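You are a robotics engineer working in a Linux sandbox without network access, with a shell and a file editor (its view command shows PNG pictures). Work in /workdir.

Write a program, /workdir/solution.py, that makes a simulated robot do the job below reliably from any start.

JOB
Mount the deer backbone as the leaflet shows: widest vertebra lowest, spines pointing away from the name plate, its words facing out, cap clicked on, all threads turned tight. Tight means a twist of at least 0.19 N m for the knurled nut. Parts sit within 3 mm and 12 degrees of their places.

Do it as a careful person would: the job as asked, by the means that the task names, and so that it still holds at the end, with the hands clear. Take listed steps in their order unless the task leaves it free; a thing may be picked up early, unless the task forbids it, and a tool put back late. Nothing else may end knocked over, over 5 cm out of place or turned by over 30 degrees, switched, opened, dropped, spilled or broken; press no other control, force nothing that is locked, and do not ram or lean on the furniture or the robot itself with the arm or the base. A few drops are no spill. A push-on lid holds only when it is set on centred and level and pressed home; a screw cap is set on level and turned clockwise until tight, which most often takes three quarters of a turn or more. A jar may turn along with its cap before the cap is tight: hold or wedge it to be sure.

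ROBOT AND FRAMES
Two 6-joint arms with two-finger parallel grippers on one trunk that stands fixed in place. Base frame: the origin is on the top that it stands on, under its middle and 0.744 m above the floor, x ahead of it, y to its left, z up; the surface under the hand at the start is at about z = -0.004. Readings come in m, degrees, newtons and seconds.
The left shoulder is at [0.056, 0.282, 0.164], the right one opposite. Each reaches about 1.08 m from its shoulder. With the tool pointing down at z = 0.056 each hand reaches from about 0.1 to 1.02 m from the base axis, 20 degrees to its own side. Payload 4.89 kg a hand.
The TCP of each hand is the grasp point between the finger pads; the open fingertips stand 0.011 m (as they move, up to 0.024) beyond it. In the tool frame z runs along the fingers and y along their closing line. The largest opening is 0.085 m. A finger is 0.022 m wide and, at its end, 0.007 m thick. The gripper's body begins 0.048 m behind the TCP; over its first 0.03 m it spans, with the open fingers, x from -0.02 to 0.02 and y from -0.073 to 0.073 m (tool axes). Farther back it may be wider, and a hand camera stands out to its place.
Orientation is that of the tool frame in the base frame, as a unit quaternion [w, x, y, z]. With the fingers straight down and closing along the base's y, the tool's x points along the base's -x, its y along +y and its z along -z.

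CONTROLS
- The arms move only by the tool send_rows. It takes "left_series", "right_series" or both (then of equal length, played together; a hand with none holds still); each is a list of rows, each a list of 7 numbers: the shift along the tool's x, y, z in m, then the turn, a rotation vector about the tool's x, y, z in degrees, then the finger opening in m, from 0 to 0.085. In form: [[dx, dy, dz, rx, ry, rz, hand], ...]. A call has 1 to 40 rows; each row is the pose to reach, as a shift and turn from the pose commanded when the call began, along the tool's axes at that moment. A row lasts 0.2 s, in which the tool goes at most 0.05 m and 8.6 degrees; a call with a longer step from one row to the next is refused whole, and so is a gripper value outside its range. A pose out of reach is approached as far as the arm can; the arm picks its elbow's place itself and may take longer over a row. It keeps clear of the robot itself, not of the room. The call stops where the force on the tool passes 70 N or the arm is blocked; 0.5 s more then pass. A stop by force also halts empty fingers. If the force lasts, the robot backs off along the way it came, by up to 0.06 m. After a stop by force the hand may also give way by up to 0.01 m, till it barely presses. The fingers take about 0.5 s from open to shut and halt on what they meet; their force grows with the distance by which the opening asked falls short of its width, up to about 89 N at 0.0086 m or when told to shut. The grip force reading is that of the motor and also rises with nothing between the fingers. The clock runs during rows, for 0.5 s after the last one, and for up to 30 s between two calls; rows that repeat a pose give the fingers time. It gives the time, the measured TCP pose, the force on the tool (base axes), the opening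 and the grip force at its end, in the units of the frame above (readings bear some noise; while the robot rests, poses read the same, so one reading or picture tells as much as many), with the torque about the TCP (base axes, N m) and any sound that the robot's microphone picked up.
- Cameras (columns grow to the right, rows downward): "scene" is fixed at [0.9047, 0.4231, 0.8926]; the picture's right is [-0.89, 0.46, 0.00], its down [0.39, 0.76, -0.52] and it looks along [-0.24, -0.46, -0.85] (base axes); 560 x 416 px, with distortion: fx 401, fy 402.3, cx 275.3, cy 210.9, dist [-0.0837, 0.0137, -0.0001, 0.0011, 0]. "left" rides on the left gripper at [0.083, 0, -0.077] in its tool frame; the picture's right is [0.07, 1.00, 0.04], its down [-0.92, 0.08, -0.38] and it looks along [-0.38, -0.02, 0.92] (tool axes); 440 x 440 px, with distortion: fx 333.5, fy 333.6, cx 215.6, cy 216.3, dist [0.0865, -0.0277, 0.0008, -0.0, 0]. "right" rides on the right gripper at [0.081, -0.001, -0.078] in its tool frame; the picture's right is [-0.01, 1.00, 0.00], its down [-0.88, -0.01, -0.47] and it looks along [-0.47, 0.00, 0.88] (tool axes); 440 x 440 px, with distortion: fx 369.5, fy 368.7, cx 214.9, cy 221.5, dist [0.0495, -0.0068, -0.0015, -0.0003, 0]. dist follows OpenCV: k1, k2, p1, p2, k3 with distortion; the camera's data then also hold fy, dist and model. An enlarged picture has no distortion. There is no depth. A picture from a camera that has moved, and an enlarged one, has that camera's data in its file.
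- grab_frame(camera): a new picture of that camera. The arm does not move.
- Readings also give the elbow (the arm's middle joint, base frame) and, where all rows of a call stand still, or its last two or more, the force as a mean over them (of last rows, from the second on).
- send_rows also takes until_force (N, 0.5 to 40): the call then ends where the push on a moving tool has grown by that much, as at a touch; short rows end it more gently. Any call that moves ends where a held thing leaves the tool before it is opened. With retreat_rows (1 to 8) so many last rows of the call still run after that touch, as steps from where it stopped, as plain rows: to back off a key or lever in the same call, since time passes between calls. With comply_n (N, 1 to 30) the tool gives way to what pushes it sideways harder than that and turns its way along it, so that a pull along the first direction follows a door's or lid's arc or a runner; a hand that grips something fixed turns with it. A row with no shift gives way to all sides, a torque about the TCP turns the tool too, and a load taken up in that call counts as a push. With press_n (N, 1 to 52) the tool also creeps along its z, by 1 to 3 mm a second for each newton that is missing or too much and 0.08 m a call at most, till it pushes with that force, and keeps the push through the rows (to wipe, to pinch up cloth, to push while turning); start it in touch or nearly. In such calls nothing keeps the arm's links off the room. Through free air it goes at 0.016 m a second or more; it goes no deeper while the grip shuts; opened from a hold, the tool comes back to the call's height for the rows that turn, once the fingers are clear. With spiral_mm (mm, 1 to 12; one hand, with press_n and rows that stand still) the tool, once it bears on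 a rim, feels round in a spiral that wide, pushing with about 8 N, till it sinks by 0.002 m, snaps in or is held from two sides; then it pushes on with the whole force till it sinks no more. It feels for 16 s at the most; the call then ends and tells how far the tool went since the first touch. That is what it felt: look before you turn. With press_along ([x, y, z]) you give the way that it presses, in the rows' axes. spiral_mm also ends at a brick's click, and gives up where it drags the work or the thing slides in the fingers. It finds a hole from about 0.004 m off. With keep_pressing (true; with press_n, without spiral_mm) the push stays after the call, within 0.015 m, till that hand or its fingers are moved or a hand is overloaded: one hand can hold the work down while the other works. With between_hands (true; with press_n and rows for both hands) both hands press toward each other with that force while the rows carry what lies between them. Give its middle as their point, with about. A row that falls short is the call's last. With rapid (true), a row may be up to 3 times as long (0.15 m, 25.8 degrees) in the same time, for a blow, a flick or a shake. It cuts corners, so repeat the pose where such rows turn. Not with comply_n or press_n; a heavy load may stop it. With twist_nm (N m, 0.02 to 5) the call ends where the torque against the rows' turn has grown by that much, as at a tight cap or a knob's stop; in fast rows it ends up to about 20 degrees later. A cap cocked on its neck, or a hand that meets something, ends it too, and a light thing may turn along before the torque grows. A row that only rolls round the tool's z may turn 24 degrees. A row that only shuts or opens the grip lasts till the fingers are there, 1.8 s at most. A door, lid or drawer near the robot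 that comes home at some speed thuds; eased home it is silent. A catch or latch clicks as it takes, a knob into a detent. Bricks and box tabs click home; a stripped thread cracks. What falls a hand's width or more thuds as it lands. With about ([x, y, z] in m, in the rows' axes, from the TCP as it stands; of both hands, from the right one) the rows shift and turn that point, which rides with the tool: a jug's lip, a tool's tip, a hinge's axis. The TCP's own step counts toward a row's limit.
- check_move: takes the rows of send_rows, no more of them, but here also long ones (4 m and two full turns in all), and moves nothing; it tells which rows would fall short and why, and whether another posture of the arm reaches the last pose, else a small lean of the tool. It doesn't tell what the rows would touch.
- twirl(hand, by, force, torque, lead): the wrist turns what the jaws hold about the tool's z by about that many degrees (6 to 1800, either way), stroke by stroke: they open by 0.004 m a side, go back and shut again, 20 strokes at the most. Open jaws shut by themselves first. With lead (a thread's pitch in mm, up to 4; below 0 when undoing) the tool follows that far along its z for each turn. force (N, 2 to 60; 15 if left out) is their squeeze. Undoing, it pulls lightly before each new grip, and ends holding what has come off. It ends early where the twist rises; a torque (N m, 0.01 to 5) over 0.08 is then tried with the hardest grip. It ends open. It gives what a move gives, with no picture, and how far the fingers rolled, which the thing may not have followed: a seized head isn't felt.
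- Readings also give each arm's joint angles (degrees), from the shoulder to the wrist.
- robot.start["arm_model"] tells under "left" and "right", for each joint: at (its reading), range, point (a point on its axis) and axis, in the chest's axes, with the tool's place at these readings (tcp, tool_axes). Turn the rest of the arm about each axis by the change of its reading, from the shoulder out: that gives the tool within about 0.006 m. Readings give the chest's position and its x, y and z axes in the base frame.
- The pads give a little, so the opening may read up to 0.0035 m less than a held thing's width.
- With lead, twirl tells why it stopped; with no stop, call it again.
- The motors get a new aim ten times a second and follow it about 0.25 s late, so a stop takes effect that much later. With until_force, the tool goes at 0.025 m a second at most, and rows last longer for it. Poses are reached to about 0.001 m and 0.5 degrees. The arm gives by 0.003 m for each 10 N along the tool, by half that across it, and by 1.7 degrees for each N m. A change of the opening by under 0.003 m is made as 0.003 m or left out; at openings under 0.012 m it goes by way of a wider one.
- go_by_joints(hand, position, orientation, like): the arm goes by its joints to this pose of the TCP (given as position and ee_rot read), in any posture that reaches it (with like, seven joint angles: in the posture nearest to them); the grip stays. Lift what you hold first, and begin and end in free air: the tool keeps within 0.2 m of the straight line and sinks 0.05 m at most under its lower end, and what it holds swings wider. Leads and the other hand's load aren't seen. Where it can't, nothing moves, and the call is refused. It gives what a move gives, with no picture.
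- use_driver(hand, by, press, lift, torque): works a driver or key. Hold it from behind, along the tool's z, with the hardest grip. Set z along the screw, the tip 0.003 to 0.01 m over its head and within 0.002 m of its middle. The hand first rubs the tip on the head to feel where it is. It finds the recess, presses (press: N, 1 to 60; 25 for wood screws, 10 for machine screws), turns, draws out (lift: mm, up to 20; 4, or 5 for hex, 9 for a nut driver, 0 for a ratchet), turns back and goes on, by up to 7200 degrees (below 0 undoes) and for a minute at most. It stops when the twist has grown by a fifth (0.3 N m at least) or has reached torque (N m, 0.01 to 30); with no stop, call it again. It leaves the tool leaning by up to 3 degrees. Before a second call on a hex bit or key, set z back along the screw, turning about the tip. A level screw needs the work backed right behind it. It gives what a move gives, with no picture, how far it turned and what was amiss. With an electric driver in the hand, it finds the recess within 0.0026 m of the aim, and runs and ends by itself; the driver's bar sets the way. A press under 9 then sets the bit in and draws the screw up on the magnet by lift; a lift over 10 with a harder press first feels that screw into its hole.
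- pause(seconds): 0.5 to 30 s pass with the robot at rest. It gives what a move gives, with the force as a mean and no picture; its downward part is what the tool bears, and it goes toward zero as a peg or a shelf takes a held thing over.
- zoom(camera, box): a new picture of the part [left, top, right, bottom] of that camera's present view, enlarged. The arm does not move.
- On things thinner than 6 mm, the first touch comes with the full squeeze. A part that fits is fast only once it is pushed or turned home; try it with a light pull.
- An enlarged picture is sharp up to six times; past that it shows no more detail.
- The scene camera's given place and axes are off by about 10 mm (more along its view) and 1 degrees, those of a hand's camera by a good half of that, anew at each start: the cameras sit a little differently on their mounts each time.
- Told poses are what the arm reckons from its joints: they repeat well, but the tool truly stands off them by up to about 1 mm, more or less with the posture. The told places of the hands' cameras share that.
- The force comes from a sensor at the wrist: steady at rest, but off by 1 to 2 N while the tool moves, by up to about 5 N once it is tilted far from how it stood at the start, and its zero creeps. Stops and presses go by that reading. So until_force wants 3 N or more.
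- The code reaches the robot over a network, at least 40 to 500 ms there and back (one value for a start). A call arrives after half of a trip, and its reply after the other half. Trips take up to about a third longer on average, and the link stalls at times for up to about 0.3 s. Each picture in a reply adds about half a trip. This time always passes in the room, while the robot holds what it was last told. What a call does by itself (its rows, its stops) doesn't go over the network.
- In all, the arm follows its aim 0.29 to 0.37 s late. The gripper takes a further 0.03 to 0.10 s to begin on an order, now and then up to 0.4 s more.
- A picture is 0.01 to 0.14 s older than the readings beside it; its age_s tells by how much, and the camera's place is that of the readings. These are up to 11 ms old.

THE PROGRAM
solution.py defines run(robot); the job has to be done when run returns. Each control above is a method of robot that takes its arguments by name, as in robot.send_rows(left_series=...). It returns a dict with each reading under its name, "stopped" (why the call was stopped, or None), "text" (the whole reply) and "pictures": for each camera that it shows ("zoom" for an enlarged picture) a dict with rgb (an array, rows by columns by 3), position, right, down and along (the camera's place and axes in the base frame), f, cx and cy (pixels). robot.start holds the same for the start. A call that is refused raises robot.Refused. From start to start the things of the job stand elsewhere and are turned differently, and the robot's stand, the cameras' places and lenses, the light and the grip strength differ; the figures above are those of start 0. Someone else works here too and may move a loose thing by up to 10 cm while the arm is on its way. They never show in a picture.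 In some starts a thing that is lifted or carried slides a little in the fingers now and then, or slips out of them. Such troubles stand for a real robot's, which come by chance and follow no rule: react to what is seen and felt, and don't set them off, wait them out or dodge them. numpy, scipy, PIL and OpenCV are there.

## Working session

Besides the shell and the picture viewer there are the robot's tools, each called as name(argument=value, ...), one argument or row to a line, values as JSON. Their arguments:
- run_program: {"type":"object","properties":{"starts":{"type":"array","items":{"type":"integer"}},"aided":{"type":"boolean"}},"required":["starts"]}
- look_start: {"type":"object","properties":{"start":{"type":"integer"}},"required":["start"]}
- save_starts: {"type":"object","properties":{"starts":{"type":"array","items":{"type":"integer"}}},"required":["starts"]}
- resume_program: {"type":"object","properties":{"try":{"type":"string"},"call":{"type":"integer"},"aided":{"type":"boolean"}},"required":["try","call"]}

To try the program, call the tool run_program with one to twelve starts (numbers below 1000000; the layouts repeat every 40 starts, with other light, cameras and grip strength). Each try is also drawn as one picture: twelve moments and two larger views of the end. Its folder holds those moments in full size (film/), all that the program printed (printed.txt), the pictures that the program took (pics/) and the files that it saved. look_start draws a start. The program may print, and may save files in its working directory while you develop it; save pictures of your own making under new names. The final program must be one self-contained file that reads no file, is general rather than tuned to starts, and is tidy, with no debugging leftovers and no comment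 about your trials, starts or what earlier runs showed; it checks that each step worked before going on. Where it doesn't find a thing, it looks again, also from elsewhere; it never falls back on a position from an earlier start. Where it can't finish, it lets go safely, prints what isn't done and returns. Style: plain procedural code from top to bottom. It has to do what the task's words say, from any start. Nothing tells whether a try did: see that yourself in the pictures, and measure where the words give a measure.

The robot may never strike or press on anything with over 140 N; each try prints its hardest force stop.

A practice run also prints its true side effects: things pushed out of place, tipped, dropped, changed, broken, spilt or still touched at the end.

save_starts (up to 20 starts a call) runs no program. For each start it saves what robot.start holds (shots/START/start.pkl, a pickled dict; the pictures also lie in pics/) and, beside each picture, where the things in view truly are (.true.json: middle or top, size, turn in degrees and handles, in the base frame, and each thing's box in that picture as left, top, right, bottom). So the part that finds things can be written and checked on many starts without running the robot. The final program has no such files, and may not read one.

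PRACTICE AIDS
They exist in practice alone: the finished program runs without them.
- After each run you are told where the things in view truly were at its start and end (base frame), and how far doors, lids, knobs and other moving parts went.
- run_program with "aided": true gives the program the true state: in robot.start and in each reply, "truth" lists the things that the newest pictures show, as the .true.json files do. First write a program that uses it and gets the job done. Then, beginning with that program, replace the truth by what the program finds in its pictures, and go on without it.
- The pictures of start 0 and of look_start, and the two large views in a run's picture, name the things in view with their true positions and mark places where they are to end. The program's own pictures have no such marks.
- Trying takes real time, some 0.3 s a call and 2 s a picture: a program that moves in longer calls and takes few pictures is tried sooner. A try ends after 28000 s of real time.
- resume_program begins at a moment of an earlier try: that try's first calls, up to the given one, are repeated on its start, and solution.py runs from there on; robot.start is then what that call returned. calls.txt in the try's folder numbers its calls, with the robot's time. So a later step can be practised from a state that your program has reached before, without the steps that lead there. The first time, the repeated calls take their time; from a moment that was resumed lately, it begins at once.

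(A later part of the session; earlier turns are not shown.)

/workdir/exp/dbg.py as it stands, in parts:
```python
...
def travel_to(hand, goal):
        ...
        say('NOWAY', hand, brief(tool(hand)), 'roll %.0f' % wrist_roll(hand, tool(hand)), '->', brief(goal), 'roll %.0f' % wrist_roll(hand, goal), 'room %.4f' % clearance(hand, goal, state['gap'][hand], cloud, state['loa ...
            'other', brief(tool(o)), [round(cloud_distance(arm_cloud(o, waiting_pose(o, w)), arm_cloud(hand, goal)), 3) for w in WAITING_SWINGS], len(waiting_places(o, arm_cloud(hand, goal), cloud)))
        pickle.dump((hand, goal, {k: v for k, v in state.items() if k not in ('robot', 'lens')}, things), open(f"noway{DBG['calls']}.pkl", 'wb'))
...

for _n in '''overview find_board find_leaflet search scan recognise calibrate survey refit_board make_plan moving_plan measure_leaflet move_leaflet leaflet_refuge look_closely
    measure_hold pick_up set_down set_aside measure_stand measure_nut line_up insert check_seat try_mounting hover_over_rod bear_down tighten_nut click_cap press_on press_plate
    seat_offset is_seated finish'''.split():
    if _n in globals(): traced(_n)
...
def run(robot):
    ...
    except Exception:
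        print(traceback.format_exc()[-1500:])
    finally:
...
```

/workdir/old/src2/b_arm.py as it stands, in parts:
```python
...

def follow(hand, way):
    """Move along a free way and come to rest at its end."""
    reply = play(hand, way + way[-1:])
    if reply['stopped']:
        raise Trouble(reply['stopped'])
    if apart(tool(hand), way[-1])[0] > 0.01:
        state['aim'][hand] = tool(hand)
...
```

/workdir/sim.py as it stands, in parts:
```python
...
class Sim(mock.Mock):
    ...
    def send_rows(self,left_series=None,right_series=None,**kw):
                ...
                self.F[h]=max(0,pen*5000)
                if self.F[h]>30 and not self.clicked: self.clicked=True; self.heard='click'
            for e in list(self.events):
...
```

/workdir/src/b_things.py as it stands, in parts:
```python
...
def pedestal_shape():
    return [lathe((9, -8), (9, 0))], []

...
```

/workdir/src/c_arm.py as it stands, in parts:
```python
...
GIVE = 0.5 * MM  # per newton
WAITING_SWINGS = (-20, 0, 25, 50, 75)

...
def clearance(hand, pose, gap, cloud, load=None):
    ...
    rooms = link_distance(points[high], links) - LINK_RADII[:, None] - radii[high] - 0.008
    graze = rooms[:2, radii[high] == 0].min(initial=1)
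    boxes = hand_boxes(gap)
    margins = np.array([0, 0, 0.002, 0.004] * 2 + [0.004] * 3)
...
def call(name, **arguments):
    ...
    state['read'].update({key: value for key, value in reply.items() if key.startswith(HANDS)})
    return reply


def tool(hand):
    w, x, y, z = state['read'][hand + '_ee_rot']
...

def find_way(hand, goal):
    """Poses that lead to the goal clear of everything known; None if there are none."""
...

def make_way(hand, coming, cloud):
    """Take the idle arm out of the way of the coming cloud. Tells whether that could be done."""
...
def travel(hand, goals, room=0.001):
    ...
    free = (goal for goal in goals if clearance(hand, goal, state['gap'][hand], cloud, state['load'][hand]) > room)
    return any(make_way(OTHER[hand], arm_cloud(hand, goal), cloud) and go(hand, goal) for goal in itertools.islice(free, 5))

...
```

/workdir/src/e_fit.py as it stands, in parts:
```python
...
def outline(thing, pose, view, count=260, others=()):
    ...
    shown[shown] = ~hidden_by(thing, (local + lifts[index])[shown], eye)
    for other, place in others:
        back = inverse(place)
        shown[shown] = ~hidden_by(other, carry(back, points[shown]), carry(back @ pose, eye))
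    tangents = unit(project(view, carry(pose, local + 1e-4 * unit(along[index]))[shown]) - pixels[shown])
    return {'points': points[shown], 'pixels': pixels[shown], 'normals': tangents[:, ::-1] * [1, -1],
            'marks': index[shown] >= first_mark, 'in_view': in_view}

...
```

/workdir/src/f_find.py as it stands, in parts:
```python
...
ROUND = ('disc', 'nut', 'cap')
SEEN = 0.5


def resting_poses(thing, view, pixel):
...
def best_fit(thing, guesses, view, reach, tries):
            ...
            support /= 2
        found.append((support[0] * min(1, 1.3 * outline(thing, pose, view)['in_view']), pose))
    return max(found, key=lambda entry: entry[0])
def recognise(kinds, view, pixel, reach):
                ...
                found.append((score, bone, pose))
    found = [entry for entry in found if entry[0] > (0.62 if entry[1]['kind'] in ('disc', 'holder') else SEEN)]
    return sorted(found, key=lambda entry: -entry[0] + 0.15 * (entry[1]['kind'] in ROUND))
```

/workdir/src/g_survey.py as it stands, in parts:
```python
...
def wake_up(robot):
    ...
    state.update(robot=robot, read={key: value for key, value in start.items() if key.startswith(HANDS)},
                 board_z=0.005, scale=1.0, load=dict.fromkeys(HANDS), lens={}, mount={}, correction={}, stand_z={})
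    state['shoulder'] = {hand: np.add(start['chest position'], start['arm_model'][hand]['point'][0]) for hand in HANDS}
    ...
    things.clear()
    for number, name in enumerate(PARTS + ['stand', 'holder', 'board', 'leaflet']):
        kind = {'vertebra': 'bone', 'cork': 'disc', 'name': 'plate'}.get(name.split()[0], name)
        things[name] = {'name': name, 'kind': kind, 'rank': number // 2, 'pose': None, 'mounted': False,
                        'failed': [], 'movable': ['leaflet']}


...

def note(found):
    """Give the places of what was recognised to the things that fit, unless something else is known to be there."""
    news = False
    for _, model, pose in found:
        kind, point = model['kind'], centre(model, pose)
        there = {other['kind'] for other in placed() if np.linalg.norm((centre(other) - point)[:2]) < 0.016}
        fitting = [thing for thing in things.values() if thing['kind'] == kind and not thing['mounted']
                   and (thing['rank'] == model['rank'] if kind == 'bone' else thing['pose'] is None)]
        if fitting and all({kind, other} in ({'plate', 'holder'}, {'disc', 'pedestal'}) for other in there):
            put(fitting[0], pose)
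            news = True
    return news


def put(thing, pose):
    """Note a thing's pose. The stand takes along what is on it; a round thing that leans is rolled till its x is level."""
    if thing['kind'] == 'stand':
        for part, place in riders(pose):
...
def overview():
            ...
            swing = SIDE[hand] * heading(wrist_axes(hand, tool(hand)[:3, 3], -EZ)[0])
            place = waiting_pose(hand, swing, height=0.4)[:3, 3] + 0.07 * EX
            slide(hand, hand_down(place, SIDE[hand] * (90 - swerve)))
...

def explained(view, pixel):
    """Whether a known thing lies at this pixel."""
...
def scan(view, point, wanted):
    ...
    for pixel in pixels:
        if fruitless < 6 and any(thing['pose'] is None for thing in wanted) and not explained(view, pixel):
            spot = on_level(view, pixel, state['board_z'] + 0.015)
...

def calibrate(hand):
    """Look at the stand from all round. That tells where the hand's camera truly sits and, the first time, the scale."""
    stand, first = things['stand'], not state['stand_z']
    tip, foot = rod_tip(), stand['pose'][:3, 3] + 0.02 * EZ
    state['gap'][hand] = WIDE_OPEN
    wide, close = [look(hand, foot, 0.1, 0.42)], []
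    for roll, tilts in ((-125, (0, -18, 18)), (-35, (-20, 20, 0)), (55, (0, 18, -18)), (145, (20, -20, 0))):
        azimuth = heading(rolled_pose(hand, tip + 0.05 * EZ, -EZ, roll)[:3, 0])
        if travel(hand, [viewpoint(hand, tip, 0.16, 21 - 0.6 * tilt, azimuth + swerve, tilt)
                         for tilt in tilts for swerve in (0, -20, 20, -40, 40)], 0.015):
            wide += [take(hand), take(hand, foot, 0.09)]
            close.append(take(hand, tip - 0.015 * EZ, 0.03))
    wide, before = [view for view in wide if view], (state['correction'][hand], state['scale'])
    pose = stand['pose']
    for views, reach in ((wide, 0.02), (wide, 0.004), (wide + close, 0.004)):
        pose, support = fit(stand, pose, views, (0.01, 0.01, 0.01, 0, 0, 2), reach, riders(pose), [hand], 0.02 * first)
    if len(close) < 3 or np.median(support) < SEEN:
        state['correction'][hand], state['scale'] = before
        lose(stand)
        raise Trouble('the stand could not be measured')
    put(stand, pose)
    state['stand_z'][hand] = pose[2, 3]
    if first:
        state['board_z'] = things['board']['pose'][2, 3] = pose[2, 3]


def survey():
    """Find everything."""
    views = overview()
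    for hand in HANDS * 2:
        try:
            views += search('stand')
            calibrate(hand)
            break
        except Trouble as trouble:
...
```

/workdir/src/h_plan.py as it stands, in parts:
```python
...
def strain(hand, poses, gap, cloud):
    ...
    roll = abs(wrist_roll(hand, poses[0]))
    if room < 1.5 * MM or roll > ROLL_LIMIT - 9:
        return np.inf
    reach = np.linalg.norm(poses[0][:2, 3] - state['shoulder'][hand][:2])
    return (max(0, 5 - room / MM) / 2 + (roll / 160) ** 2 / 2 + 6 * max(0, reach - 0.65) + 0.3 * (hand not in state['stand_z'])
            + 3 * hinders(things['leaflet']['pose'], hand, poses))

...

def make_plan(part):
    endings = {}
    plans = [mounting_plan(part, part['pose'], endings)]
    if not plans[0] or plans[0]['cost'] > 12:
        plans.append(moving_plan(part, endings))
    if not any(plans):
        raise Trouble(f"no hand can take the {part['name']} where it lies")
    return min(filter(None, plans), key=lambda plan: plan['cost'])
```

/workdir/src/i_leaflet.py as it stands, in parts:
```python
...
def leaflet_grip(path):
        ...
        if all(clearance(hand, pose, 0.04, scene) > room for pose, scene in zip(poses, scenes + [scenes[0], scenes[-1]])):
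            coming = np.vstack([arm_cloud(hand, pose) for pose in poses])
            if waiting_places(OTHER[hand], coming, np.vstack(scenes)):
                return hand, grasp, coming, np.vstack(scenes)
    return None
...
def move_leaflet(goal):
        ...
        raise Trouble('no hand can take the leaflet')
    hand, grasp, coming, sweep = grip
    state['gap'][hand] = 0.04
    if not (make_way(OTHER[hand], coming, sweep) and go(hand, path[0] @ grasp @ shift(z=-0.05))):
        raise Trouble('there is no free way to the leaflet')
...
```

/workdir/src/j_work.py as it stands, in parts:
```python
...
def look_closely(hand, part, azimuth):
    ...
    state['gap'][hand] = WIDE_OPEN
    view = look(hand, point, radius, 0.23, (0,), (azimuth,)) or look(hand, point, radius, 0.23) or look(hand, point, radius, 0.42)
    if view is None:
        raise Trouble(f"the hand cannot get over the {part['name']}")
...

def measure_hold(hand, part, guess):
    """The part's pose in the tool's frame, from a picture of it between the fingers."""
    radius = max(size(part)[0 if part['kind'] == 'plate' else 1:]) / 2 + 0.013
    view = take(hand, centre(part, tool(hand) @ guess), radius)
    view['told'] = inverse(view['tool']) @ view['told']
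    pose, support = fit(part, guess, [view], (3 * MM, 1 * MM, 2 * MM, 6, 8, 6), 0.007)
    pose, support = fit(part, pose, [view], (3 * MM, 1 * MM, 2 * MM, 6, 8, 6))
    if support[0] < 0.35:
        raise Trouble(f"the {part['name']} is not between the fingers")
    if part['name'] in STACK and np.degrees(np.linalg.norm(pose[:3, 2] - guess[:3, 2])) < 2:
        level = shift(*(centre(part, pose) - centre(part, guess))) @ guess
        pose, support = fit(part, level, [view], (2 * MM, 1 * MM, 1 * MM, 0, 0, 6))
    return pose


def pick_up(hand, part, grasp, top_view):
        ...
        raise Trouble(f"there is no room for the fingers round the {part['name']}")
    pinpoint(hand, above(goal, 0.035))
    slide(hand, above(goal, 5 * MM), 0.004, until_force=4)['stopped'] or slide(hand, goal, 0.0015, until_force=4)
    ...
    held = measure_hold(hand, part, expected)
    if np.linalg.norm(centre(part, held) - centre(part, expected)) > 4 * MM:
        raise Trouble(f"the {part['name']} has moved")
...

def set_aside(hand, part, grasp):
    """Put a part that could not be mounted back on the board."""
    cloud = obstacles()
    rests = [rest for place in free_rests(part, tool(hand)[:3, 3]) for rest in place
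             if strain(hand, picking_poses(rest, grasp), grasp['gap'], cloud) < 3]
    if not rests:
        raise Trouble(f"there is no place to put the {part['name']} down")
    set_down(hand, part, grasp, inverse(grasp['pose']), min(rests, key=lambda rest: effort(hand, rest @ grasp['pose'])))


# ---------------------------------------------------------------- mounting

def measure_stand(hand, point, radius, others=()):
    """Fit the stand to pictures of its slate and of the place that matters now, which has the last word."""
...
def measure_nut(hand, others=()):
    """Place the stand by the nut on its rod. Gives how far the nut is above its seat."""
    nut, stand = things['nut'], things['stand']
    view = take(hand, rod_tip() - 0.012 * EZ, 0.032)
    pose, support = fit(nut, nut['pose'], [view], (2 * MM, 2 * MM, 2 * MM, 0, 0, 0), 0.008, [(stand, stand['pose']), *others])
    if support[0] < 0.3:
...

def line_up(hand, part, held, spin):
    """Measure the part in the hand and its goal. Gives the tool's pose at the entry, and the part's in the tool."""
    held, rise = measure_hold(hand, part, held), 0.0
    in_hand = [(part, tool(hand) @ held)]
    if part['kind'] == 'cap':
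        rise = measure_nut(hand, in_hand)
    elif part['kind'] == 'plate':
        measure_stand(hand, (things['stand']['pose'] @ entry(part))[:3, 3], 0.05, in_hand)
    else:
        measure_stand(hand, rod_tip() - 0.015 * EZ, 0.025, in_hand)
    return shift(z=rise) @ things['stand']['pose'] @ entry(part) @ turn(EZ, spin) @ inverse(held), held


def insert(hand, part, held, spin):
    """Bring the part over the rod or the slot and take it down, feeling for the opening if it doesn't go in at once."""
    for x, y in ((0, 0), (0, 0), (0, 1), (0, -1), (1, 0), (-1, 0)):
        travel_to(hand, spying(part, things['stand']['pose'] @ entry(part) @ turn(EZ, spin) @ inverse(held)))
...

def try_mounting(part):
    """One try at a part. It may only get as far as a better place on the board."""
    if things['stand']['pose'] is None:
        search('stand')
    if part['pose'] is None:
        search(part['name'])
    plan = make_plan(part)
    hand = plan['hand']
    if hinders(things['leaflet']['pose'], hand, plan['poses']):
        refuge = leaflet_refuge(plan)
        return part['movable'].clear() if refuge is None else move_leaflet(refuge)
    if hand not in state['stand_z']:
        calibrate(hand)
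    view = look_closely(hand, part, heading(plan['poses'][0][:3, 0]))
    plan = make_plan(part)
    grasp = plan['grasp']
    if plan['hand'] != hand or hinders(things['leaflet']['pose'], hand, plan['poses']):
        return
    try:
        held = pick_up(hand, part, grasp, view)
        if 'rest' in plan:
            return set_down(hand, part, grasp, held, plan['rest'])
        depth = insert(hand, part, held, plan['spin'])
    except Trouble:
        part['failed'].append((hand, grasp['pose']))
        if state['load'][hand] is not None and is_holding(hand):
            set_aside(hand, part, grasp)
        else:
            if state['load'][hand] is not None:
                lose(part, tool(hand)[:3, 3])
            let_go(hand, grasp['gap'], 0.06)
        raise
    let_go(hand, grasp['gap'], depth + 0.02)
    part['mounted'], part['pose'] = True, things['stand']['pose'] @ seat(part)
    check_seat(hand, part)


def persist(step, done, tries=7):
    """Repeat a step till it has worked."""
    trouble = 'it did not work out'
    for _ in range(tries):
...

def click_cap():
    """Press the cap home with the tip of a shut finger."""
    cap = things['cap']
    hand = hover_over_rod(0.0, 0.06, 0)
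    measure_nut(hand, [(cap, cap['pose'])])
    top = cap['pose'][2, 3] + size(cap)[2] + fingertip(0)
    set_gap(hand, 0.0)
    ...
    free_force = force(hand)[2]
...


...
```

```bash
cd /workdir && export OMP_NUM_THREADS=1; python - <<'E'
from ed import *
rep("WAITING_SWINGS = (-20, 0, 25, 50, 75)","WAITING_PLACES = list(itertools.product((0, 25, -20, 50, -45, 75), (0.5, 0.22)))  # swing and height")
rep('''    graze = rooms[:2, radii[high] == 0].min(initial=1)
''','''    graze = rooms[:2, (radii[high] == 0) | (points[high, 2] > 0.3)].min(initial=1)
''')
redef('pinpoint','''
def pinpoint(hand, goal, tolerance=0.8 * MM):
    """Move straight to the goal and make up for what the arm falls short of it."""
    slide(hand, goal, 0.008)
    for _ in range(5):
        miss = goal[:3, 3] - tool(hand)[:3, 3]
        if not tolerance < np.linalg.norm(miss[:2]) < 4 * MM:
            break
        slide(hand, shift(*0.7 * miss[:2]) @ state['aim'][hand])
''')
redef('find_way','''
def free_ways(hand, goal, cloud):
    """Ways to the goal that keep clear of the cloud, the shortest first. Each is a list of poses."""
    start, load = state['aim'][hand], state['load'][hand]
    gap = max(state['gap'][hand], min(WIDE_OPEN, opening(hand)))
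    ends = [clearance(hand, pose, gap, cloud, load) for pose in (start, goal)]

    def free(stations):
        for a, b in itertools.pairwise(stations):
            for pose in between(hand, a, b, 0.02, 8) or [None]:
                if pose is None or clearance(hand, pose, gap, cloud, load) < min(0.02, *(
                        room - 0.002 + (0.1 if room > -1 else 10) * np.linalg.norm(pose[:2, 3] - end[:2, 3])
                        for room, end in zip(ends, (start, goal)))):
                    return False
        return True

    outs, ins = ([[end] + way for way in exits(hand, end, height) if free([end] + way)]
                 for end, height in ((start, goal[2, 3]), (goal, start[2, 3])))
    for out, way_in in sorted(itertools.product(outs, ins), key=lambda pair: sum(
            effort(hand, b, a) + 0.1 for a, b in itertools.pairwise(pair[0] + pair[1][::-1]))):
        crossing = swept(hand, out[-1], way_in[-1])
        if free(crossing):
            legs = [between(hand, a, b) for a, b in itertools.pairwise(out + crossing[1:-1] + way_in[::-1])]
            if all(legs):
                yield [pose for leg in legs for pose in leg]
''')
redef('go','''
def follow(hand, way):
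    reply = play(hand, way + way[-1:])
    if reply['stopped']:
        raise Trouble(reply['stopped'])
''')
redef('waiting_pose','''
def waiting_pose(hand, swing, height, roll=0.0):
    """The arm drawn in, swung out to its own side by so many degrees, with the hand this high over the shoulder."""
    offset = carry(turn(EZ, SIDE[hand] * swing), [0.3, -SIDE[hand] * WRIST_OFFSET, height])
    return rolled_pose(hand, state['shoulder'][hand] + offset, -EZ, roll)
''')
redef('waiting_places','''
def waiting_places(hand, poses, cloud, least=0.03, roll=0.0):
    """Where this arm can wait, clear of the cloud, while the other takes these poses: the room left, and the pose."""
    coming = np.vstack([arm_cloud(OTHER[hand], pose) for pose in poses])
    for swing, height in WAITING_PLACES:
        place = waiting_pose(hand, swing, height, roll)
        room = cloud_distance(arm_cloud(hand, place), coming)
        if room > least and (own_room := clearance(hand, place, WIDE_OPEN, cloud)) > -4 * MM:
            yield min(room, 0.09 if own_room > 0 else least), place
''')
redef('make_way','''
def make_way(hand, poses, cloud):
    """Take this arm to a waiting place that leaves the other room for these poses. Tells whether there was one."""
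    roll = np.clip(wrist_roll(hand, tool(hand)), -100, 100)
    places = list(waiting_places(hand, poses, cloud, roll=roll)) or list(waiting_places(hand, poses, cloud))
    for _, place in sorted(places, key=lambda entry: 0.001 * effort(hand, entry[1]) - entry[0]):
        if effort(hand, place) < 0.5:
            return True
        for way in free_ways(hand, place, np.vstack([obstacles(), arm_cloud(OTHER[hand], tool(OTHER[hand]))])):
            follow(hand, way)
            return True
    return False


def go(hand, goal, onward, cloud):
    """Move to the goal, with the other arm clear of the way, the onward poses and the cloud. Tells whether it could."""
    for way in itertools.islice(free_ways(hand, goal, obstacles()), 4):
        if make_way(OTHER[hand], [tool(hand), *way[::-2], *onward], cloud):
            follow(hand, way)
            return True
    return False
''')
rep("    return any(make_way(OTHER[hand], arm_cloud(hand, goal), cloud) and go(hand, goal) for goal in itertools.islice(free, 5))",
    "    return any(go(hand, goal, [shift(z=-0.06) @ goal], cloud) for goal in itertools.islice(free, 5))")
rep("waiting_pose(hand, swing, height=0.4)","waiting_pose(hand, swing, 0.4)")
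rep('''            coming = np.vstack([arm_cloud(hand, pose) for pose in poses])
            if waiting_places(OTHER[hand], coming, np.vstack(scenes)):
                return hand, grasp, coming, np.vstack(scenes)''','''            if any(waiting_places(OTHER[hand], poses, np.vstack(scenes), 0.04)):
                return hand, grasp, poses, np.vstack(scenes)''')
rep("hand, grasp, coming, sweep = grip","hand, grasp, poses, sweep = grip")
rep("if not (make_way(OTHER[hand], coming, sweep) and go(hand, path[0] @ grasp @ shift(z=-0.05))):","if not go(hand, path[0] @ grasp @ shift(z=-0.05), poses, sweep):")
rep('''    if room < 1.5 * MM or roll > ROLL_LIMIT - 9:
        return np.inf
''','''    if room < 1.5 * MM or roll > ROLL_LIMIT - 9:
        return np.inf
    if not any(waiting_places(OTHER[hand], poses, cloud_of(things['leaflet'], things['leaflet']['pose']), 0.045)):
        return np.inf
''')
E
time ./all.sh 1 6 8 12 14 16 9 19;  for s in 1 6 8 12 14 16; do grep NOWAY tmp/s$s/log.txt | sed 's/np.float64//g; s/  */ /g' | head -2| cut -c1-260; done
```

```text
      1   SIM released bone from -0.0
      1   SIM released bone from 0.0
      1 START 1 sim time 752 calls 319 pics 181 cpu 79.5 on 14 leaflet [0. 0.]
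      1   SIM released bone from 0.0
      1   SIM released bone from -0.0
      1   SIM released bone from 0.0
      1 START 6 sim time 796 calls 337 pics 183 cpu 71.7 on 14 leaflet [0. 0.]
      1   SIM leaflet at [0.09 0.  ]
      1 way for the arm
      1 
      1 During handling of the above exception, another exception occurred:
      1 
      1 Traceback (most recent call last):
      1   File "/workdir/exp/dbg.py", line 101, in run
      1     _run(robot)
      1     ~~~~^^^^^^^
      1   File "/workdir/src/j_work.py", line 323, in run
      1     persist(lambda: try_mounting(part), lambda: part['mounted'])
      1     ~~~~~~~^^^^^^^^^^^^^^^^^^^^^^^^^^^^^^^^^^^^^^^^^^^^^^^^^^^^^
      1   File "/workdir/src/j_work.py", line 217, in persist
      1     step()
      1     ~~~~^^
      1   File "/workdir/src/j_work.py", line 323, in <lambda>
      1     persist(lambda: try_mounting(part), lambda: part['mounted'])
      1                     ~~~~~~~~~~~~^^^^^^
      1   File "/workdir/exp/dbg.py", line 81, in outer
      1     r = inner(*a, **k)
      1   File "/workdir/src/j_work.py", line 193, in try_mounting
      1     held = pick_up(hand, part, grasp, view)
      1   File "/workdir/exp/dbg.py", line 81, in outer
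      1     r = inner(*a, **k)
      1   File "/workdir/src/j_work.py", line 48, in pick_up
      1     travel_to(hand, above(part['pose'] @ grasp['pose'], 0.06))
      1     ~~~~~~~~~^^^^^^^^^^^^^^^^^^^^^^^^^^^^^^^^^^^^^^^^^^^^^^^^^
      1   File "/workdir/exp/dbg.py", line 71, in travel_to
      1     'other', brief(tool(o)), [round(cloud_distance(arm_cloud(o, waiting_pose(o, w)), arm_cloud(hand, goal)), 3) for w in WAITING_SWINGS], len(waiting_places(o, ar
      1                                                                                                                          ^^^^^^^^^^^^^^
      1 NameError: name 'WAITING_SWINGS' is not defined. Did you mean: 'WAITING_PLACES'?
      1 
      1 START 8 sim time 657 calls 275 pics 154 cpu 32.0 on 12 leaflet [0.09 0.  ]
      1   SIM released bone from -0.0
      1   SIM released cap from 0.0
      1 START 12 sim time 797 calls 332 pics 180 cpu 47.9 on 14 leaflet [0. 0.]
      6 Trying again: no hand can take the name plate where it lies
      1 Giving up: no hand can take the name plate where it lies
      1 Not mounted: ['name plate']
      1 START 14 sim time 655 calls 280 pics 163 cpu 252.7 on 13 leaflet [0. 0.]
      2   SIM released bone from 0.0
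      1 START 16 sim time 780 calls 325 pics 179 cpu 58.7 on 14 leaflet [0. 0.]
      7 Trying again: no hand can take the nut where it lies
      1 Giving up: no hand can take the nut where it lies
      1 Not mounted: ['nut', 'cap', 'name plate']
      1 START 9 sim time 485 calls 193 pics 139 cpu 35.0 on 11 leaflet [0. 0.]
      1   SIM leaflet at [0.13 0.09]
      1   SIM released bone from -0.0
      1 ck (most recent call last):
      1   File "/workdir/exp/dbg.py", line 101, in run
      1     _run(robot)
      1     ~~~~^^^^^^^
      1   File "/workdir/src/j_work.py", line 323, in run
      1     persist(lambda: try_mounting(part), lambda: part['mounted'])
      1     ~~~~~~~^^^^^^^^^^^^^^^^^^^^^^^^^^^^^^^^^^^^^^^^^^^^^^^^^^^^^
      1   File "/workdir/src/j_work.py", line 217, in persist
      1     step()
      1     ~~~~^^
      1   File "/workdir/src/j_work.py", line 323, in <lambda>
      1     persist(lambda: try_mounting(part), lambda: part['mounted'])
      1                     ~~~~~~~~~~~~^^^^^^
      1   File "/workdir/exp/dbg.py", line 81, in outer
      1     r = inner(*a, **k)
      1   File "/workdir/src/j_work.py", line 196, in try_mounting
      1     depth = insert(hand, part, held, plan['spin'])
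      1   File "/workdir/exp/dbg.py", line 81, in outer
      1     r = inner(*a, **k)
      1   File "/workdir/src/j_work.py", line 146, in insert
      1     travel_to(hand, spying(part, things['stand']['pose'] @ entry(part) @ turn(EZ, spin) @ inverse(held)))
      1     ~~~~~~~~~^^^^^^^^^^^^^^^^^^^^^^^^^^^^^^^^^^^^^^^^^^^^^^^^^^^^^^^^^^^^^^^^^^^^^^^^^^^^^^^^^^^^^^^^^^^^
      1   File "/workdir/exp/dbg.py", line 71, in travel_to
      1     'other', brief(tool(o)), [round(cloud_distance(arm_cloud(o, waiting_pose(o, w)), arm_cloud(hand, goal)), 3) for w in WAITING_SWINGS], len(waiting_places(o, ar
      1                                                                                                                          ^^^^^^^^^^^^^^
      1 NameError: name 'WAITING_SWINGS' is not defined. Did you mean: 'WAITING_PLACES'?
      1 
      1 START 19 sim time 745 calls 318 pics 170 cpu 48.4 on 13 leaflet [0.13 0.09]
real	5m58.548s
user	10m25.373s
sys	0m2.773s
```

```bash
cd /workdir && export OMP_NUM_THREADS=1; python - <<'E'
from ed import *
s=open('exp/dbg.py').read()
s=s.replace("[round(cloud_distance(arm_cloud(o, waiting_pose(o, w)), arm_cloud(hand, goal)), 3) for w in WAITING_SWINGS], len(waiting_places(o, arm_cloud(hand, goal), cloud)))","len(list(waiting_places(o, [goal], cloud))))")
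s=s.replace("traceback.format_exc()[-1500:]","'\\n'.join(l for l in traceback.format_exc().split('\\n') if l.strip(' ~^') and 'outer' not in l and 'inner' not in l)[-700:]")
open('exp/dbg.py','w').write(s)
s=open('sim.py').read(); open('sim.py','w').write(s.replace("self.heard='click'","self.heard='snap'"))
rep("lathe((9, -8), (9, 0))","lathe((7, -8), (7, 0))")
rep('''    for other, place in others:
        back = inverse(place)
        shown[shown] = ~hidden_by(other, carry(back, points[shown]), carry(back @ pose, eye))
''','''    unhidden = max(1, shown.sum())
    for other, place in others:
        back = inverse(place)
        shown[shown] = ~hidden_by(other, carry(back, points[shown]), carry(back @ pose, eye))
''')
rep("'in_view': in_view}","'in_view': in_view * shown.sum() / unhidden}")
rep("        found.append((support[0] * min(1, 1.3 * outline(thing, pose, view)['in_view']), pose))",
"""        in_view = outline(thing, pose, view, others=neighbours(thing, centre(thing, pose)))['in_view']
        found.append((support[0] * min(1, 1.5 * in_view), pose))""")
redef('note','''
def note(found):
    """Give the places of what was recognised to the things that fit, unless something else is known to be there."""
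    news = False
    for _, model, pose in found:
        kind, point = model['kind'], centre(model, pose)
        there = {other['kind'] for other in placed('leaflet') if not other['mounted']
                 and cloud_distance(cloud_of(other, other['pose'])[:, [0, 1, 3, 3]], balls([point * [1, 1, 0]], 0)) < 0.009}
        fitting = [thing for thing in things.values() if thing['kind'] == kind and not thing['mounted']
                   and (thing['rank'] == model['rank'] if kind == 'bone' else thing['pose'] is None)]
        if fitting and there <= {'stand', 'pedestal', {'plate': 'holder', 'holder': 'plate'}.get(kind)}:
            put(fitting[0], pose)
            news = True
            if kind == 'disc' and 'pedestal' not in there:
                add_thing(f'pedestal {len(things)}')['pose'] = upright(pose[:3, 3])
    return news
''')
rep('''    for number, name in enumerate(PARTS + ['stand', 'holder', 'board', 'leaflet']):
        kind = {'vertebra': 'bone', 'cork': 'disc', 'name': 'plate'}.get(name.split()[0], name)
        things[name] = {'name': name, 'kind': kind, 'rank': number // 2, 'pose': None, 'mounted': False,
                        'failed': [], 'movable': ['leaflet']}
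''','''    for name in PARTS + ['stand', 'holder', 'board', 'leaflet']:
        add_thing(name)


def add_thing(name):
    word = name.split()[0]
    things[name] = {'name': name, 'kind': {'vertebra': 'bone', 'cork': 'disc', 'name': 'plate'}.get(word, word),
                    'rank': len(things) // 2, 'pose': None, 'mounted': False, 'failed': [], 'movable': ['leaflet']}
    return things[name]
''')
redef('explained','''
def explained(view, pixel, wanted):
    """Whether a known thing lies at this pixel, other than one that may hold a wanted thing."""
    holders = [{'plate': 'holder', 'disc': 'pedestal'}.get(thing['kind']) for thing in wanted]
    for thing in placed():
        distances = np.linalg.norm(project(view, cloud_of(thing, thing['pose'])[:, :3]) - pixel, axis=1)
        if thing['kind'] not in holders and distances.min() < KINDS[thing['kind']][2] * pixels_per_metre(view, centre(thing)):
            return True
    return False
''')
rep("not explained(view, pixel)","not explained(view, pixel, wanted)")
redef('calibrate','''
def calibrate(hand):
    """Look at the stand from all round. That tells where the hand's camera truly sits and, the first time, the scale."""
    stand, first = things['stand'], not state['stand_z']
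    tip, foot, before = rod_tip(), stand['pose'][:3, 3] + 0.02 * EZ, (state['correction'][hand], state['scale'])

    def adjust(views, reach):
        pose, support = fit(stand, stand['pose'], views, (0.01, 0.01, 0.01, 0, 0, 2), reach, riders(stand['pose']), [hand], 0.02 * first)
        put(stand, pose)
        return np.median(support)

    state['gap'][hand] = WIDE_OPEN
    wide, close, support = [], [], 0.0
    for roll, tilts in ((-125, (0, -18, 18)), (-35, (-20, 20, 0)), (55, (0, 18, -18)), (145, (20, -20, 0))):
        azimuth = heading(rolled_pose(hand, tip + 0.05 * EZ, -EZ, roll)[:3, 0])
        if travel(hand, [viewpoint(hand, tip, 0.16, 21 - 0.6 * tilt, azimuth + swerve, tilt)
                         for tilt in tilts for swerve in (0, -20, 20, -40, 40)], 0.015):
            wide += [take(hand), take(hand, foot, 0.09)]
            close.append(take(hand, tip - 0.015 * EZ, 0.03))
    if len(close) >= 3:
        adjust(wide, 0.02)
        adjust(wide, 0.004)
        for azimuth in (60, 180, 300):
            close += filter(None, [look(hand, foot, 0.1, 0.3, (35, 25), range(azimuth - 45, azimuth + 46, 15))])
        adjust(wide + close, 0.006)
        support = adjust(wide + close, 0.0)
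    if support < SEEN:
        state['correction'][hand], state['scale'] = before
        lose(stand)
        raise Trouble('the stand could not be measured')
    state['stand_z'][hand] = stand['pose'][2, 3]
    if first:
        state['board_z'] = things['board']['pose'][2, 3] = stand['pose'][2, 3]
''')
E
cat > tmp/rs.py <<'E'
exec(open('/workdir/lv.py').read().split("if __name__")[0])
for r in sys.argv[1:]:
    L=open_log(r); out=[]
    for v in L['views']:
        if v['tag'].endswith('scan') and v['things']['stand']['pose'] is None:
            v=use(L,v['n']); m={'kind':'stand','rank':3}; sc,p=best_fit(m,resting_poses(m,v,np.array([219.,219])),v,0.035,3)
            st=[t for w in L['views'] for t in w['truth'] or [] if 'slate' in t['name']][0]
            out.append(f"{v['n']}:{sc:.2f}/{1000*np.linalg.norm(p[:2,3]-st['centre'][:2]):.0f}")
    print(r,*out)
E
python tmp/rs.py 016_0 016_2 016_3 016_4 016_7 016_13
```

```text
016_0 3:0.66/8 169:0.67/3
016_2 3:0.58/6
016_3 3:0.76/2 240:0.72/3
016_4 3:0.62/9 185:0.73/1
016_7 3:0.50/9 4:0.47/9 5:0.24/11 6:0.09/19 7:0.09/31 8:0.07/266 10:0.15/29 11:0.15/29 12:0.07/314 13:0.10/282 14:0.11/343 15:0.09/47 17:0.48/9 18:0.51/9 21:0.56/13 184:0.63/1
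016_13 3:0.59/5 213:0.67/2
```

```bash
cd /workdir && export OMP_NUM_THREADS=1; python - <<'E'
from ed import *
rep("    found = [entry for entry in found if entry[0] > (0.62 if entry[1]['kind'] in ('disc', 'holder') else SEEN)]",
    "    found = [entry for entry in found if entry[0] > RECOGNISED[entry[1]['kind']]]")
rep("SEEN = 0.5\n","SEEN = 0.5\nRECOGNISED = {'stand': 0.35, 'bone': 0.45, 'disc': 0.6, 'nut': 0.5, 'cap': 0.5, 'plate': 0.5, 'holder': 0.62}\n")
rep("    return reply\n\n\ndef tool(hand)","    state['heard'] += str(reply.get('heard') or '')\n    return reply\n\n\ndef tool(hand)")
rep("correction={}, stand_z={})","correction={}, stand_z={}, heard='')")
redef('measure_hold','''
def measure_hold(hand, part, guess):
    """The part's pose in the tool's frame, from a picture of it between the fingers; None if it isn't seen there."""
    radius = max(size(part)[0 if part['kind'] == 'plate' else 1:]) / 2 + 0.013
    view = take(hand, centre(part, tool(hand) @ guess), radius)
    view['told'] = inverse(view['tool']) @ view['told']
    pose, support = fit(part, guess, [view], (3 * MM, 1 * MM, 2 * MM, 6, 8, 6), 0.007)
    pose, support = fit(part, pose, [view], (3 * MM, 1 * MM, 2 * MM, 6, 8, 6))
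    if support[0] < 0.35:
        return None
    if part['name'] in STACK and np.degrees(np.linalg.norm(pose[:3, 2] - guess[:3, 2])) < 2:
        level = shift(*(centre(part, pose) - centre(part, guess))) @ guess
        pose, support = fit(part, level, [view], (2 * MM, 1 * MM, 1 * MM, 0, 0, 6))
    return pose
''')
rep("    if np.linalg.norm(centre(part, held) - centre(part, expected)) > 4 * MM:","    if held is None or np.linalg.norm(centre(part, held) - centre(part, expected)) > 4 * MM:")
redef('set_down','''
def lower(hand, goal):
    """Go down to the goal and a little past it, or till the load touches."""
    if not slide(hand, shift(z=5 * MM) @ goal, 0.004, until_force=4)['stopped']:
        slide(hand, shift(z=-12 * MM) @ goal, 0.6 * MM, until_force=3)


def set_down(hand, part, grasp, held, rest):
    travel_to(hand, shift(z=0.04) @ rest @ inverse(held))
    seen = measure_hold(hand, part, held)
    lower(hand, rest @ inverse(held if seen is None else seen))
    put(part, rest)
    let_go(hand, grasp['gap'], 0.06)
''')
redef('set_aside','''
def set_aside(hand, part, grasp):
    """Put down a part that could not be mounted: in a free place if one can be reached, else right below the hand."""
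    cloud = obstacles()
    goals = [shift(z=0.05) @ rest @ grasp['pose'] for place in free_rests(part, tool(hand)[:3, 3]) for rest in place
             if strain(hand, picking_poses(rest, grasp), grasp['gap'], cloud) < 3]
    try:
        travel(hand, sorted(goals, key=lambda goal: effort(hand, goal)))
    finally:
        lose(part, tool(hand)[:3, 3])
        lower(hand, shift(z=state['board_z'] + 0.025 - tool(hand)[2, 3]) @ state['aim'][hand])
        let_go(hand, grasp['gap'], 0.06)
''')
redef('line_up','''
def line_up(hand, part, held, spin):
    """Measure the part in the hand and its goal. Gives the tool's pose at the entry, and the part's in the tool."""
    travel_to(hand, spying(part, things['stand']['pose'] @ entry(part) @ turn(EZ, spin) @ inverse(held)))
    held, rise = measure_hold(hand, part, held), 0.0
    if held is None:
        raise Trouble(f"the {part['name']} does not sit right between the fingers")
    in_hand = [(part, tool(hand) @ held)]
    if part['kind'] == 'cap':
        rise = measure_nut(hand, in_hand)
    elif part['kind'] == 'plate':
        measure_stand(hand, (things['stand']['pose'] @ entry(part))[:3, 3], 0.05, in_hand)
    else:
        measure_stand(hand, rod_tip() - 0.015 * EZ, 0.025, in_hand)
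    return shift(z=rise) @ things['stand']['pose'] @ entry(part) @ turn(EZ, spin) @ inverse(held), held
''')
redef('insert','''
def thread(hand, part, grasp, held, goal):
    """Take the part down from its entry and open the fingers. Tells whether it is off the hand."""
    way = way_down(part, inverse(held))
    slide(hand, shift(z=0.012) @ goal, 0.015)
    pinpoint(hand, shift(z=2.5 * MM) @ goal, 0.3 * MM)
    if not slide(hand, shift(z=-6 * MM) @ goal, 0.8 * MM, until_force=3.5)['stopped']:
        slide(hand, shift(z=-way - 2 * MM * (part['name'] not in STACK)) @ goal, min(3 * MM, way / 9), until_force=5)
    if not is_holding(hand):
        return True
    seen = held if part['kind'] == 'cap' else measure_hold(hand, part, held)
    if seen is None or apart(held, seen)[1] > 12:
        return False
    height = (tool(hand) @ seen)[2, 3]
    if (goal @ held)[2, 3] - height < min(0.6 * way, 0.02):
        return False
    set_gap(hand, grasp['gap'])
    if height > (things['stand']['pose'] @ seat(part))[2, 3] + 0.015:
        hanging = measure_hold(hand, part, seen)
        if hanging is not None and apart(hanging, seen)[0] < 3 * MM:
            set_gap(hand, grasp['width'] - SQUEEZE)
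            return not is_holding(hand)
    return True


def insert(hand, part, grasp, held, spin):
    """Put the part on the rod or into the slot, feeling for the opening if it doesn't go in at once."""
    for x, y in ((0, 0), (0, 0), (0, 1), (0, -1), (1, 0), (-1, 0)):
        goal, held = line_up(hand, part, held, spin)
        goal = shift(*things['stand']['pose'][:3, :2] @ [x, y] * (0.9 if part['kind'] == 'plate' else 1.5) * MM) @ goal
        try:
            if thread(hand, part, grasp, held, goal):
                state['load'][hand], state['gap'][hand] = None, grasp['gap']
                return
        finally:
            slide(hand, shift(z=goal[2, 3] + 0.02 - tool(hand)[2, 3]) @ state['aim'][hand], 0.004 if is_holding(hand) else 0.02)
    raise Trouble(f"the {part['name']} would not go on")
''')
redef('check_seat','''
def is_seated(hand, part):
    """Whether the part is seen in its place: from where the hand is or else from some side."""
    stand = things['stand']
    pose = stand['pose'] @ seat(part) @ shift(z=NUT_THREAD * (part['kind'] == 'nut'))
    others = [(stand, stand['pose'])] + [rider for rider in riders(stand['pose']) if rider[0] is not part]
    point, radius, front = centre(part, pose), view_radius(part), heading(-pose[:3, 1])
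    sides = (look(hand, point, radius, 0.25, (50, 35), front + side + np.arange(-45, 46, 15)) for side in (0, 120, 240))
    for view in filter(None, itertools.chain([take(hand, point, radius)], sides)):
        found, support = fit(part, pose, [view], (0.7 * MM, 0.7 * MM, 3 * MM, 1, 1, 4), 0.004, others)
        if support[0] > 0.42 and apart(found, pose)[0] < 3 * MM:
            return True
    return False
''')
redef('try_mounting','''
def try_mounting(part):
    """One try at a part. It may only get as far as a better place on the board."""
    if things['stand']['pose'] is None:
        search('stand')
    if part['pose'] is None:
        search(part['name'])
    plan = make_plan(part)
    hand = plan['hand'] if plan else min(state['stand_z'], key=lambda hand: -SIDE[hand] * centre(part)[1])
    if plan and hinders(things['leaflet']['pose'], hand, plan['poses']):
        refuge = leaflet_refuge(plan)
        return part['movable'].clear() if refuge is None else move_leaflet(refuge)
    if hand not in state['stand_z']:
        calibrate(hand)
    view = look_closely(hand, part, heading(plan['poses'][0][:3, 0]) if plan else 0)
    plan = make_plan(part)
    if plan is None:
        raise Trouble(f"no hand can take the {part['name']} where it lies")
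    if plan['hand'] != hand or hinders(things['leaflet']['pose'], hand, plan['poses']):
        return
    grasp = plan['grasp']
    try:
        held = pick_up(hand, part, grasp, view)
        if 'rest' in plan:
            return set_down(hand, part, grasp, held, plan['rest'])
        insert(hand, part, grasp, held, plan['spin'])
    except Trouble:
        part['failed'].append((hand, grasp['pose']))
        if state['load'][hand] is not None and is_holding(hand):
            set_aside(hand, part, grasp)
        else:
            if state['load'][hand] is not None:
                lose(part, tool(hand)[:3, 3])
            let_go(hand, grasp['gap'], 0.06)
        raise
    if not is_seated(hand, part):
        lose(part, rod_tip())
        raise Trouble(f"the {part['name']} is not seen in its place")
    part['mounted'], part['pose'] = True, things['stand']['pose'] @ seat(part)
''')
redef('make_plan','''
def make_plan(part):
    """The best way to deal with the part; None if there is none."""
    endings = {}
    plans = [mounting_plan(part, part['pose'], endings)]
    if not plans[0] or plans[0]['cost'] > 12:
        plans.append(moving_plan(part, endings))
    return min(filter(None, plans), key=lambda plan: plan['cost'], default=None)
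''')
rep("0.008, [(stand, stand['pose']), *others])","0.008, [(stand, stand['pose']), below, *others])")
rep("    nut, stand = things['nut'], things['stand']\n","    nut, stand, below = things['nut'], things['stand'], (things[STACK[-2]], things[STACK[-2]]['pose'])\n")
redef('bear_down','''
def has_clicked():
    return 'click' in state['heard'] or 'snap' in state['heard']


def bear_down(hand, newtons, free_force, way):
    """Press down till the hand pushes so hard, has sunk this way or hears a click."""
    floor, clicked = tool(hand)[2, 3] - way, has_clicked()
    for _ in range(60):
        missing = newtons - (force(hand)[2] - free_force)
        if missing < 1 or tool(hand)[2, 3] < floor or has_clicked() != clicked:
            break
        aim = shift(z=-np.clip(GIVE * missing, 0.8 * MM, 2 * MM)) @ state['aim'][hand]
        if slide(hand, aim)['stopped']:
            break
        state['aim'][hand] = aim
''')
redef('click_cap','''
def click_cap():
    """Press the cap home with the tip of a shut finger."""
    cap = things['cap']
    hand = hover_over_rod(0.0, 0.06, 0)
    measure_nut(hand, [(cap, cap['pose'])])
    top = cap['pose'][2, 3] + size(cap)[2] + fingertip(0)
    set_gap(hand, 0.0)
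    try:
        pinpoint(hand, over_rod(hand, top + 8 * MM, 0) @ shift(y=3.5 * MM))
        free_force = force(hand)[2]
        slide(hand, shift(z=-0.02) @ state['aim'][hand], 1.5 * MM, until_force=4)
        bear_down(hand, 58, free_force, 0.012)
        bear_down(hand, 15, free_force, 2 * MM)
    finally:
        slide(hand, shift(z=0.06) @ state['aim'][hand], 0.008)
    set_gap(hand, WIDE_OPEN)
    cap['clicked'] = has_clicked() and is_seated(hand, cap)
''')
rep("                persist(tighten_nut, lambda: part.get('tight'), 3)\n","                persist(tighten_nut, lambda: part.get('tight'), 3)\n                state['heard'] = ''\n")
s=open('exp/dbg.py').read(); open('exp/dbg.py','w').write(s.replace("seat_offset is_seated","thread is_seated"))
E
cat > exp/e17.py <<'E'


def run(robot):
    global insert
    wake_up(robot)
    try:
        survey()
        real = insert
        def insert(hand, part, *a):
            part['tried'] = True
            raise Trouble('TEST picked ' + part['name'])
        for name in ('nut', 'cap'):
            try: persist(lambda: try_mounting(things[name]), lambda: things[name].get('tried'), 4)
            except Trouble as e: print('Giving up', e)
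        insert = real
        part = things['name plate']
        persist(lambda: try_mounting(part), lambda: part['mounted'], 5)
    except Trouble as trouble:
        print('Giving up:', trouble)
E
./all.sh 0 2; OR= python sim.py 3 | tail -20 | cut -c1-150; ./build.sh dbg exp/e17.py
```

```text
      1   SIM leaflet at [0.06 0.01]
      1 The leaflet is not back in its place: there is no free way to the leaflet
      1 START 0 sim time 754 calls 317 pics 186 cpu 32.5 on 14 leaflet [0.06 0.01]
      1   SIM leaflet at [0.06 0.03]
      1   SIM released plate from -0.0
      1   SIM leaflet at [0.   0.02]
      1 START 2 sim time 833 calls 345 pics 192 cpu 114.9 on 14 leaflet [0.   0.02]
  SIM mounted bone 3 [ -0.   -0.1 185.2] [-0.  -0.   0.1] t 380
  SIM mounted disc  [ -0.2   0.  186.3] [  0.   -0.  109.7] t 414
  SIM mounted bone 4 [ -0.2  -0.1 185.4] [0. 0. 0.] t 450
  SIM mounted disc  [ -0.2   0.  194.9] [  0.   -0.  105.8] t 484
  SIM mounted bone 5 [ -0.2  -0.  196.5] [ 0.  0. -0.] t 515
Trying again: there is no room for the fingers round the nut
  SIM mounted nut  [ -0.2  -0.  228. ] [   0.     0.1 -141.2] t 553
  SIM mounted cap  [  0.   -0.  242.9] [   0.    0. -100.] t 710
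Trying again: the name plate is not where it was
Trying again: the name plate is not where it was
Trying again: the name plate is not where it was
Trying again: the name plate is not where it was
Trying again: the name plate is not where it was
Trying again: the name plate is not where it was
Trying again: the name plate is not where it was
Giving up: the name plate is not where it was
  SIM leaflet at [0.   0.03]
Not mounted: ['name plate']
t 819.5999999999997 calls 563 views 227 cpu 124
START 3 sim time 820 calls 336 pics 227 cpu 123.6 on 13 leaflet [0.   0.03]
2038 solution.py
```

```bash
cd /workdir && export OMP_NUM_THREADS=1; grep -n -A22 "try_mounting name plate" tmp/s3/log.txt | head -24 | cut -c1-200; python tmp/cal.py 2>/dev/null; grep "fit stand" tmp/s3/log.txt | head -4 | cut -c1-220; tail -8 tmp/s0/log.txt | cut -c1-200
```

```text
1027:  728.8 c484 try_mounting name plate
1028-  728.8 c484   make_plan name plate
1029-  728.8 c484     = make_plan {cost=0.1967 hand=left grasp={pose=<0.0 -5.1 34.4 y-90.0 l155.0> width=0.0582 gap=0.0712 cost=0.0000 final=True} spin=0} cpu 0.0
1030-  728.8 c484   look_closely left name plate 166.0327
1031-  731.8 c485     . l 9  <642.2 92.1 154.8 y166.1 l158.0> g85.0/85.0 G 0 F [0, 0, 0] Q 0   
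1032-  731.8 c486     recognise [plate] view180 [220.7906, 222.3379] 0.0250
1033-  731.8 c486       = recognise [] cpu 0.2
1034-  731.8 c486     TROUBLE the name plate is not where it was
1035-  731.8 c486   TROUBLE the name plate is not where it was
1036:  731.8 c486 try_mounting name plate
1037-  731.8 c486   search name plate
1038-  734.3 c487     . l 7  <646.1 124.5 387.4 y-160.0 l158.0> g85.0/85.0 G 0 F [0, 0, 0] Q 0   
1039-  734.3 c488     scan view181 [0.5916, 0.1147, 0.0032] [name plate]
1040-  734.3 c489       recognise [bone disc nut cap ..] view182 [221.6569, 221.6569] 0.0350
1041-  734.3 c489         = recognise [[0.9438 holder3 <592.0 114.0 3.8 y-104.0 l0.0>]] cpu 0.7
1042-  734.3 c490       recognise [bone disc nut cap ..] view183 [221.6154, 221.6154] 0.0350
1043-  734.3 c490         = recognise [[0.9433 holder3 <592.0 114.0 3.8 y-104.0 l0.0>]] cpu 1.1
1044-  734.3 c491       recognise [bone disc nut cap ..] view184 [214.9639, 219.5] 0.0350
1045-  734.3 c491         = recognise [] cpu 0.7
1046-  734.3 c491       = scan None cpu 2.8
1047-  737.7 c492     . l 5  <554.1 253.7 387.4 y180.0 l158.0> g85.0/85.0 G 0 F [0, 0, 0] Q 0   
1048-  737.7 c493     scan view185 [0.4996, 0.2633, 0.0032] [name plate]
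1049-  737.7 c494       recognise [bone disc nut cap ..] view186 [225.9706, 221.6569] 0.0350
1050-  737.7 c494         = recognise [[0.8322 plate3 <591.6 114.7 5.1 y-104.0 l0.0>]] cpu 1.1
   33.9 c25      fit stand [4, 5, 7, 8, 10, 11, 13, 14] <524.8 -29.3 5.4 y-36.1 l0.0> -> <529.0 -20.0 2.6 y-36.0 l0.0> [0.77 0.64 0.65 0.68 0.77 0.68 0.79 0.66]
   33.9 c25      fit stand [4, 5, 7, 8, 10, 11, 13, 14] <529.0 -20.0 2.6 y-36.0 l0.0> -> <529.0 -20.0 1.5 y-36.0 l0.0> [0.76 0.64 0.65 0.69 0.77 0.68 0.79 0.66]
   46.2 c31      fit stand [4, 5, 7, 8, 10, 11, 13, 14, 6, 9, 12, 15, 16, 17, 18] <529.0 -20.0 1.5 y-36.0 l0.0> -> <529.0 -20.0 3.2 y-36.0 l0.0> [0.76 0.64 0.65 0.68 0.77 0.68 0.79 0.66 0.8  0.69 0.68 0.62 0.75 0.69 0.74
   46.2 c31      fit stand [4, 5, 7, 8, 10, 11, 13, 14, 6, 9, 12, 15, 16, 17, 18] <529.0 -20.0 3.2 y-36.0 l0.0> -> <529.0 -20.0 3.2 y-36.0 l0.0> [0.76 0.64 0.65 0.68 0.77 0.68 0.79 0.66 0.8  0.69 0.68 0.62 0.75 0.69 0.74
  743.7 c498   = try_mounting None cpu 1.3
  743.7 c498 measure_leaflet
  747.5 c499   . r 13  <388.4 -425.3 384.1 y144.6 l180.0> g72.5/72.5 G 0 F [0, 0, 0] Q 0   
  750.8 c500   . l 13  <360.1 -142.0 457.6 y95.0 l172.0> g85.0/85.0 G 0 F [0, 0, 0] Q 0   
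  753.2 c502   . l 6  <292.3 35.6 490.8 y95.0 l172.9> g85.0/85.0 G 0 F [0, 0, 0] Q 0   
  753.2 c503   = measure_leaflet None cpu 0.5
  753.2 c503 move_leaflet <317.2 -140.0 -4.0 y105.0 l0.0>
  753.2 c503   TROUBLE there is no free way to the leaflet
```

```bash
cd /workdir && export OMP_NUM_THREADS=1; python - <<'E'
from ed import *
redef('go','''
def go(hand, goal, onward, cloud, may_withdraw=True):
    """Move to the goal, with the other arm clear of the way, the onward poses and the cloud. Tells whether it could."""
    other = OTHER[hand]
    _, place = max(waiting_places(other, [goal, *onward], cloud), key=lambda entry: entry[0], default=(0, None))
    if place is None:
        return False
    for way in itertools.islice(free_ways(hand, goal, obstacles()), 4):
        if make_way(other, [tool(hand), *way[::-2], *onward], cloud):
            follow(hand, way)
            return True
    return may_withdraw and make_way(hand, [tool(other), place], obstacles()) and go(hand, goal, onward, cloud, False)
''')
rep('''    view = look(hand, point, radius, 0.23, (0,), (azimuth,)) or look(hand, point, radius, 0.23) or look(hand, point, radius, 0.42)
''','''    if part['kind'] == 'plate' and lean(part['pose'][:3, 2]) < 45:
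        front = heading(-part['pose'][:3, 1]) + np.arange(-45, 46, 15)
        view = look(hand, point, radius, 0.25, (30, 22), front) or look(hand, point, radius, 0.42, (30, 22), front)
    else:
        view = (look(hand, point, radius, 0.23, (0,), (azimuth,)) or look(hand, point, radius, 0.23)
                or look(hand, point, radius, 0.42))
''')
E
./all.sh 0 8; ./build.sh dbg exp/e17.py; (OR= python sim.py 3 > tmp/out3.txt 2>&1 &)
```

```text
      1   SIM leaflet at [0.06 0.01]
      1 The leaflet is not back in its place: there is no free way to the leaflet
      1 START 0 sim time 760 calls 319 pics 186 cpu 33.3 on 14 leaflet [0.06 0.01]
      1   SIM leaflet at [0.09 0.  ]
      1 Trying again: there is no free way for the arm
      1   SIM leaflet at [0. 0.]
      1 START 8 sim time 817 calls 340 pics 188 cpu 43.1 on 14 leaflet [0. 0.]
2047 solution.py
```

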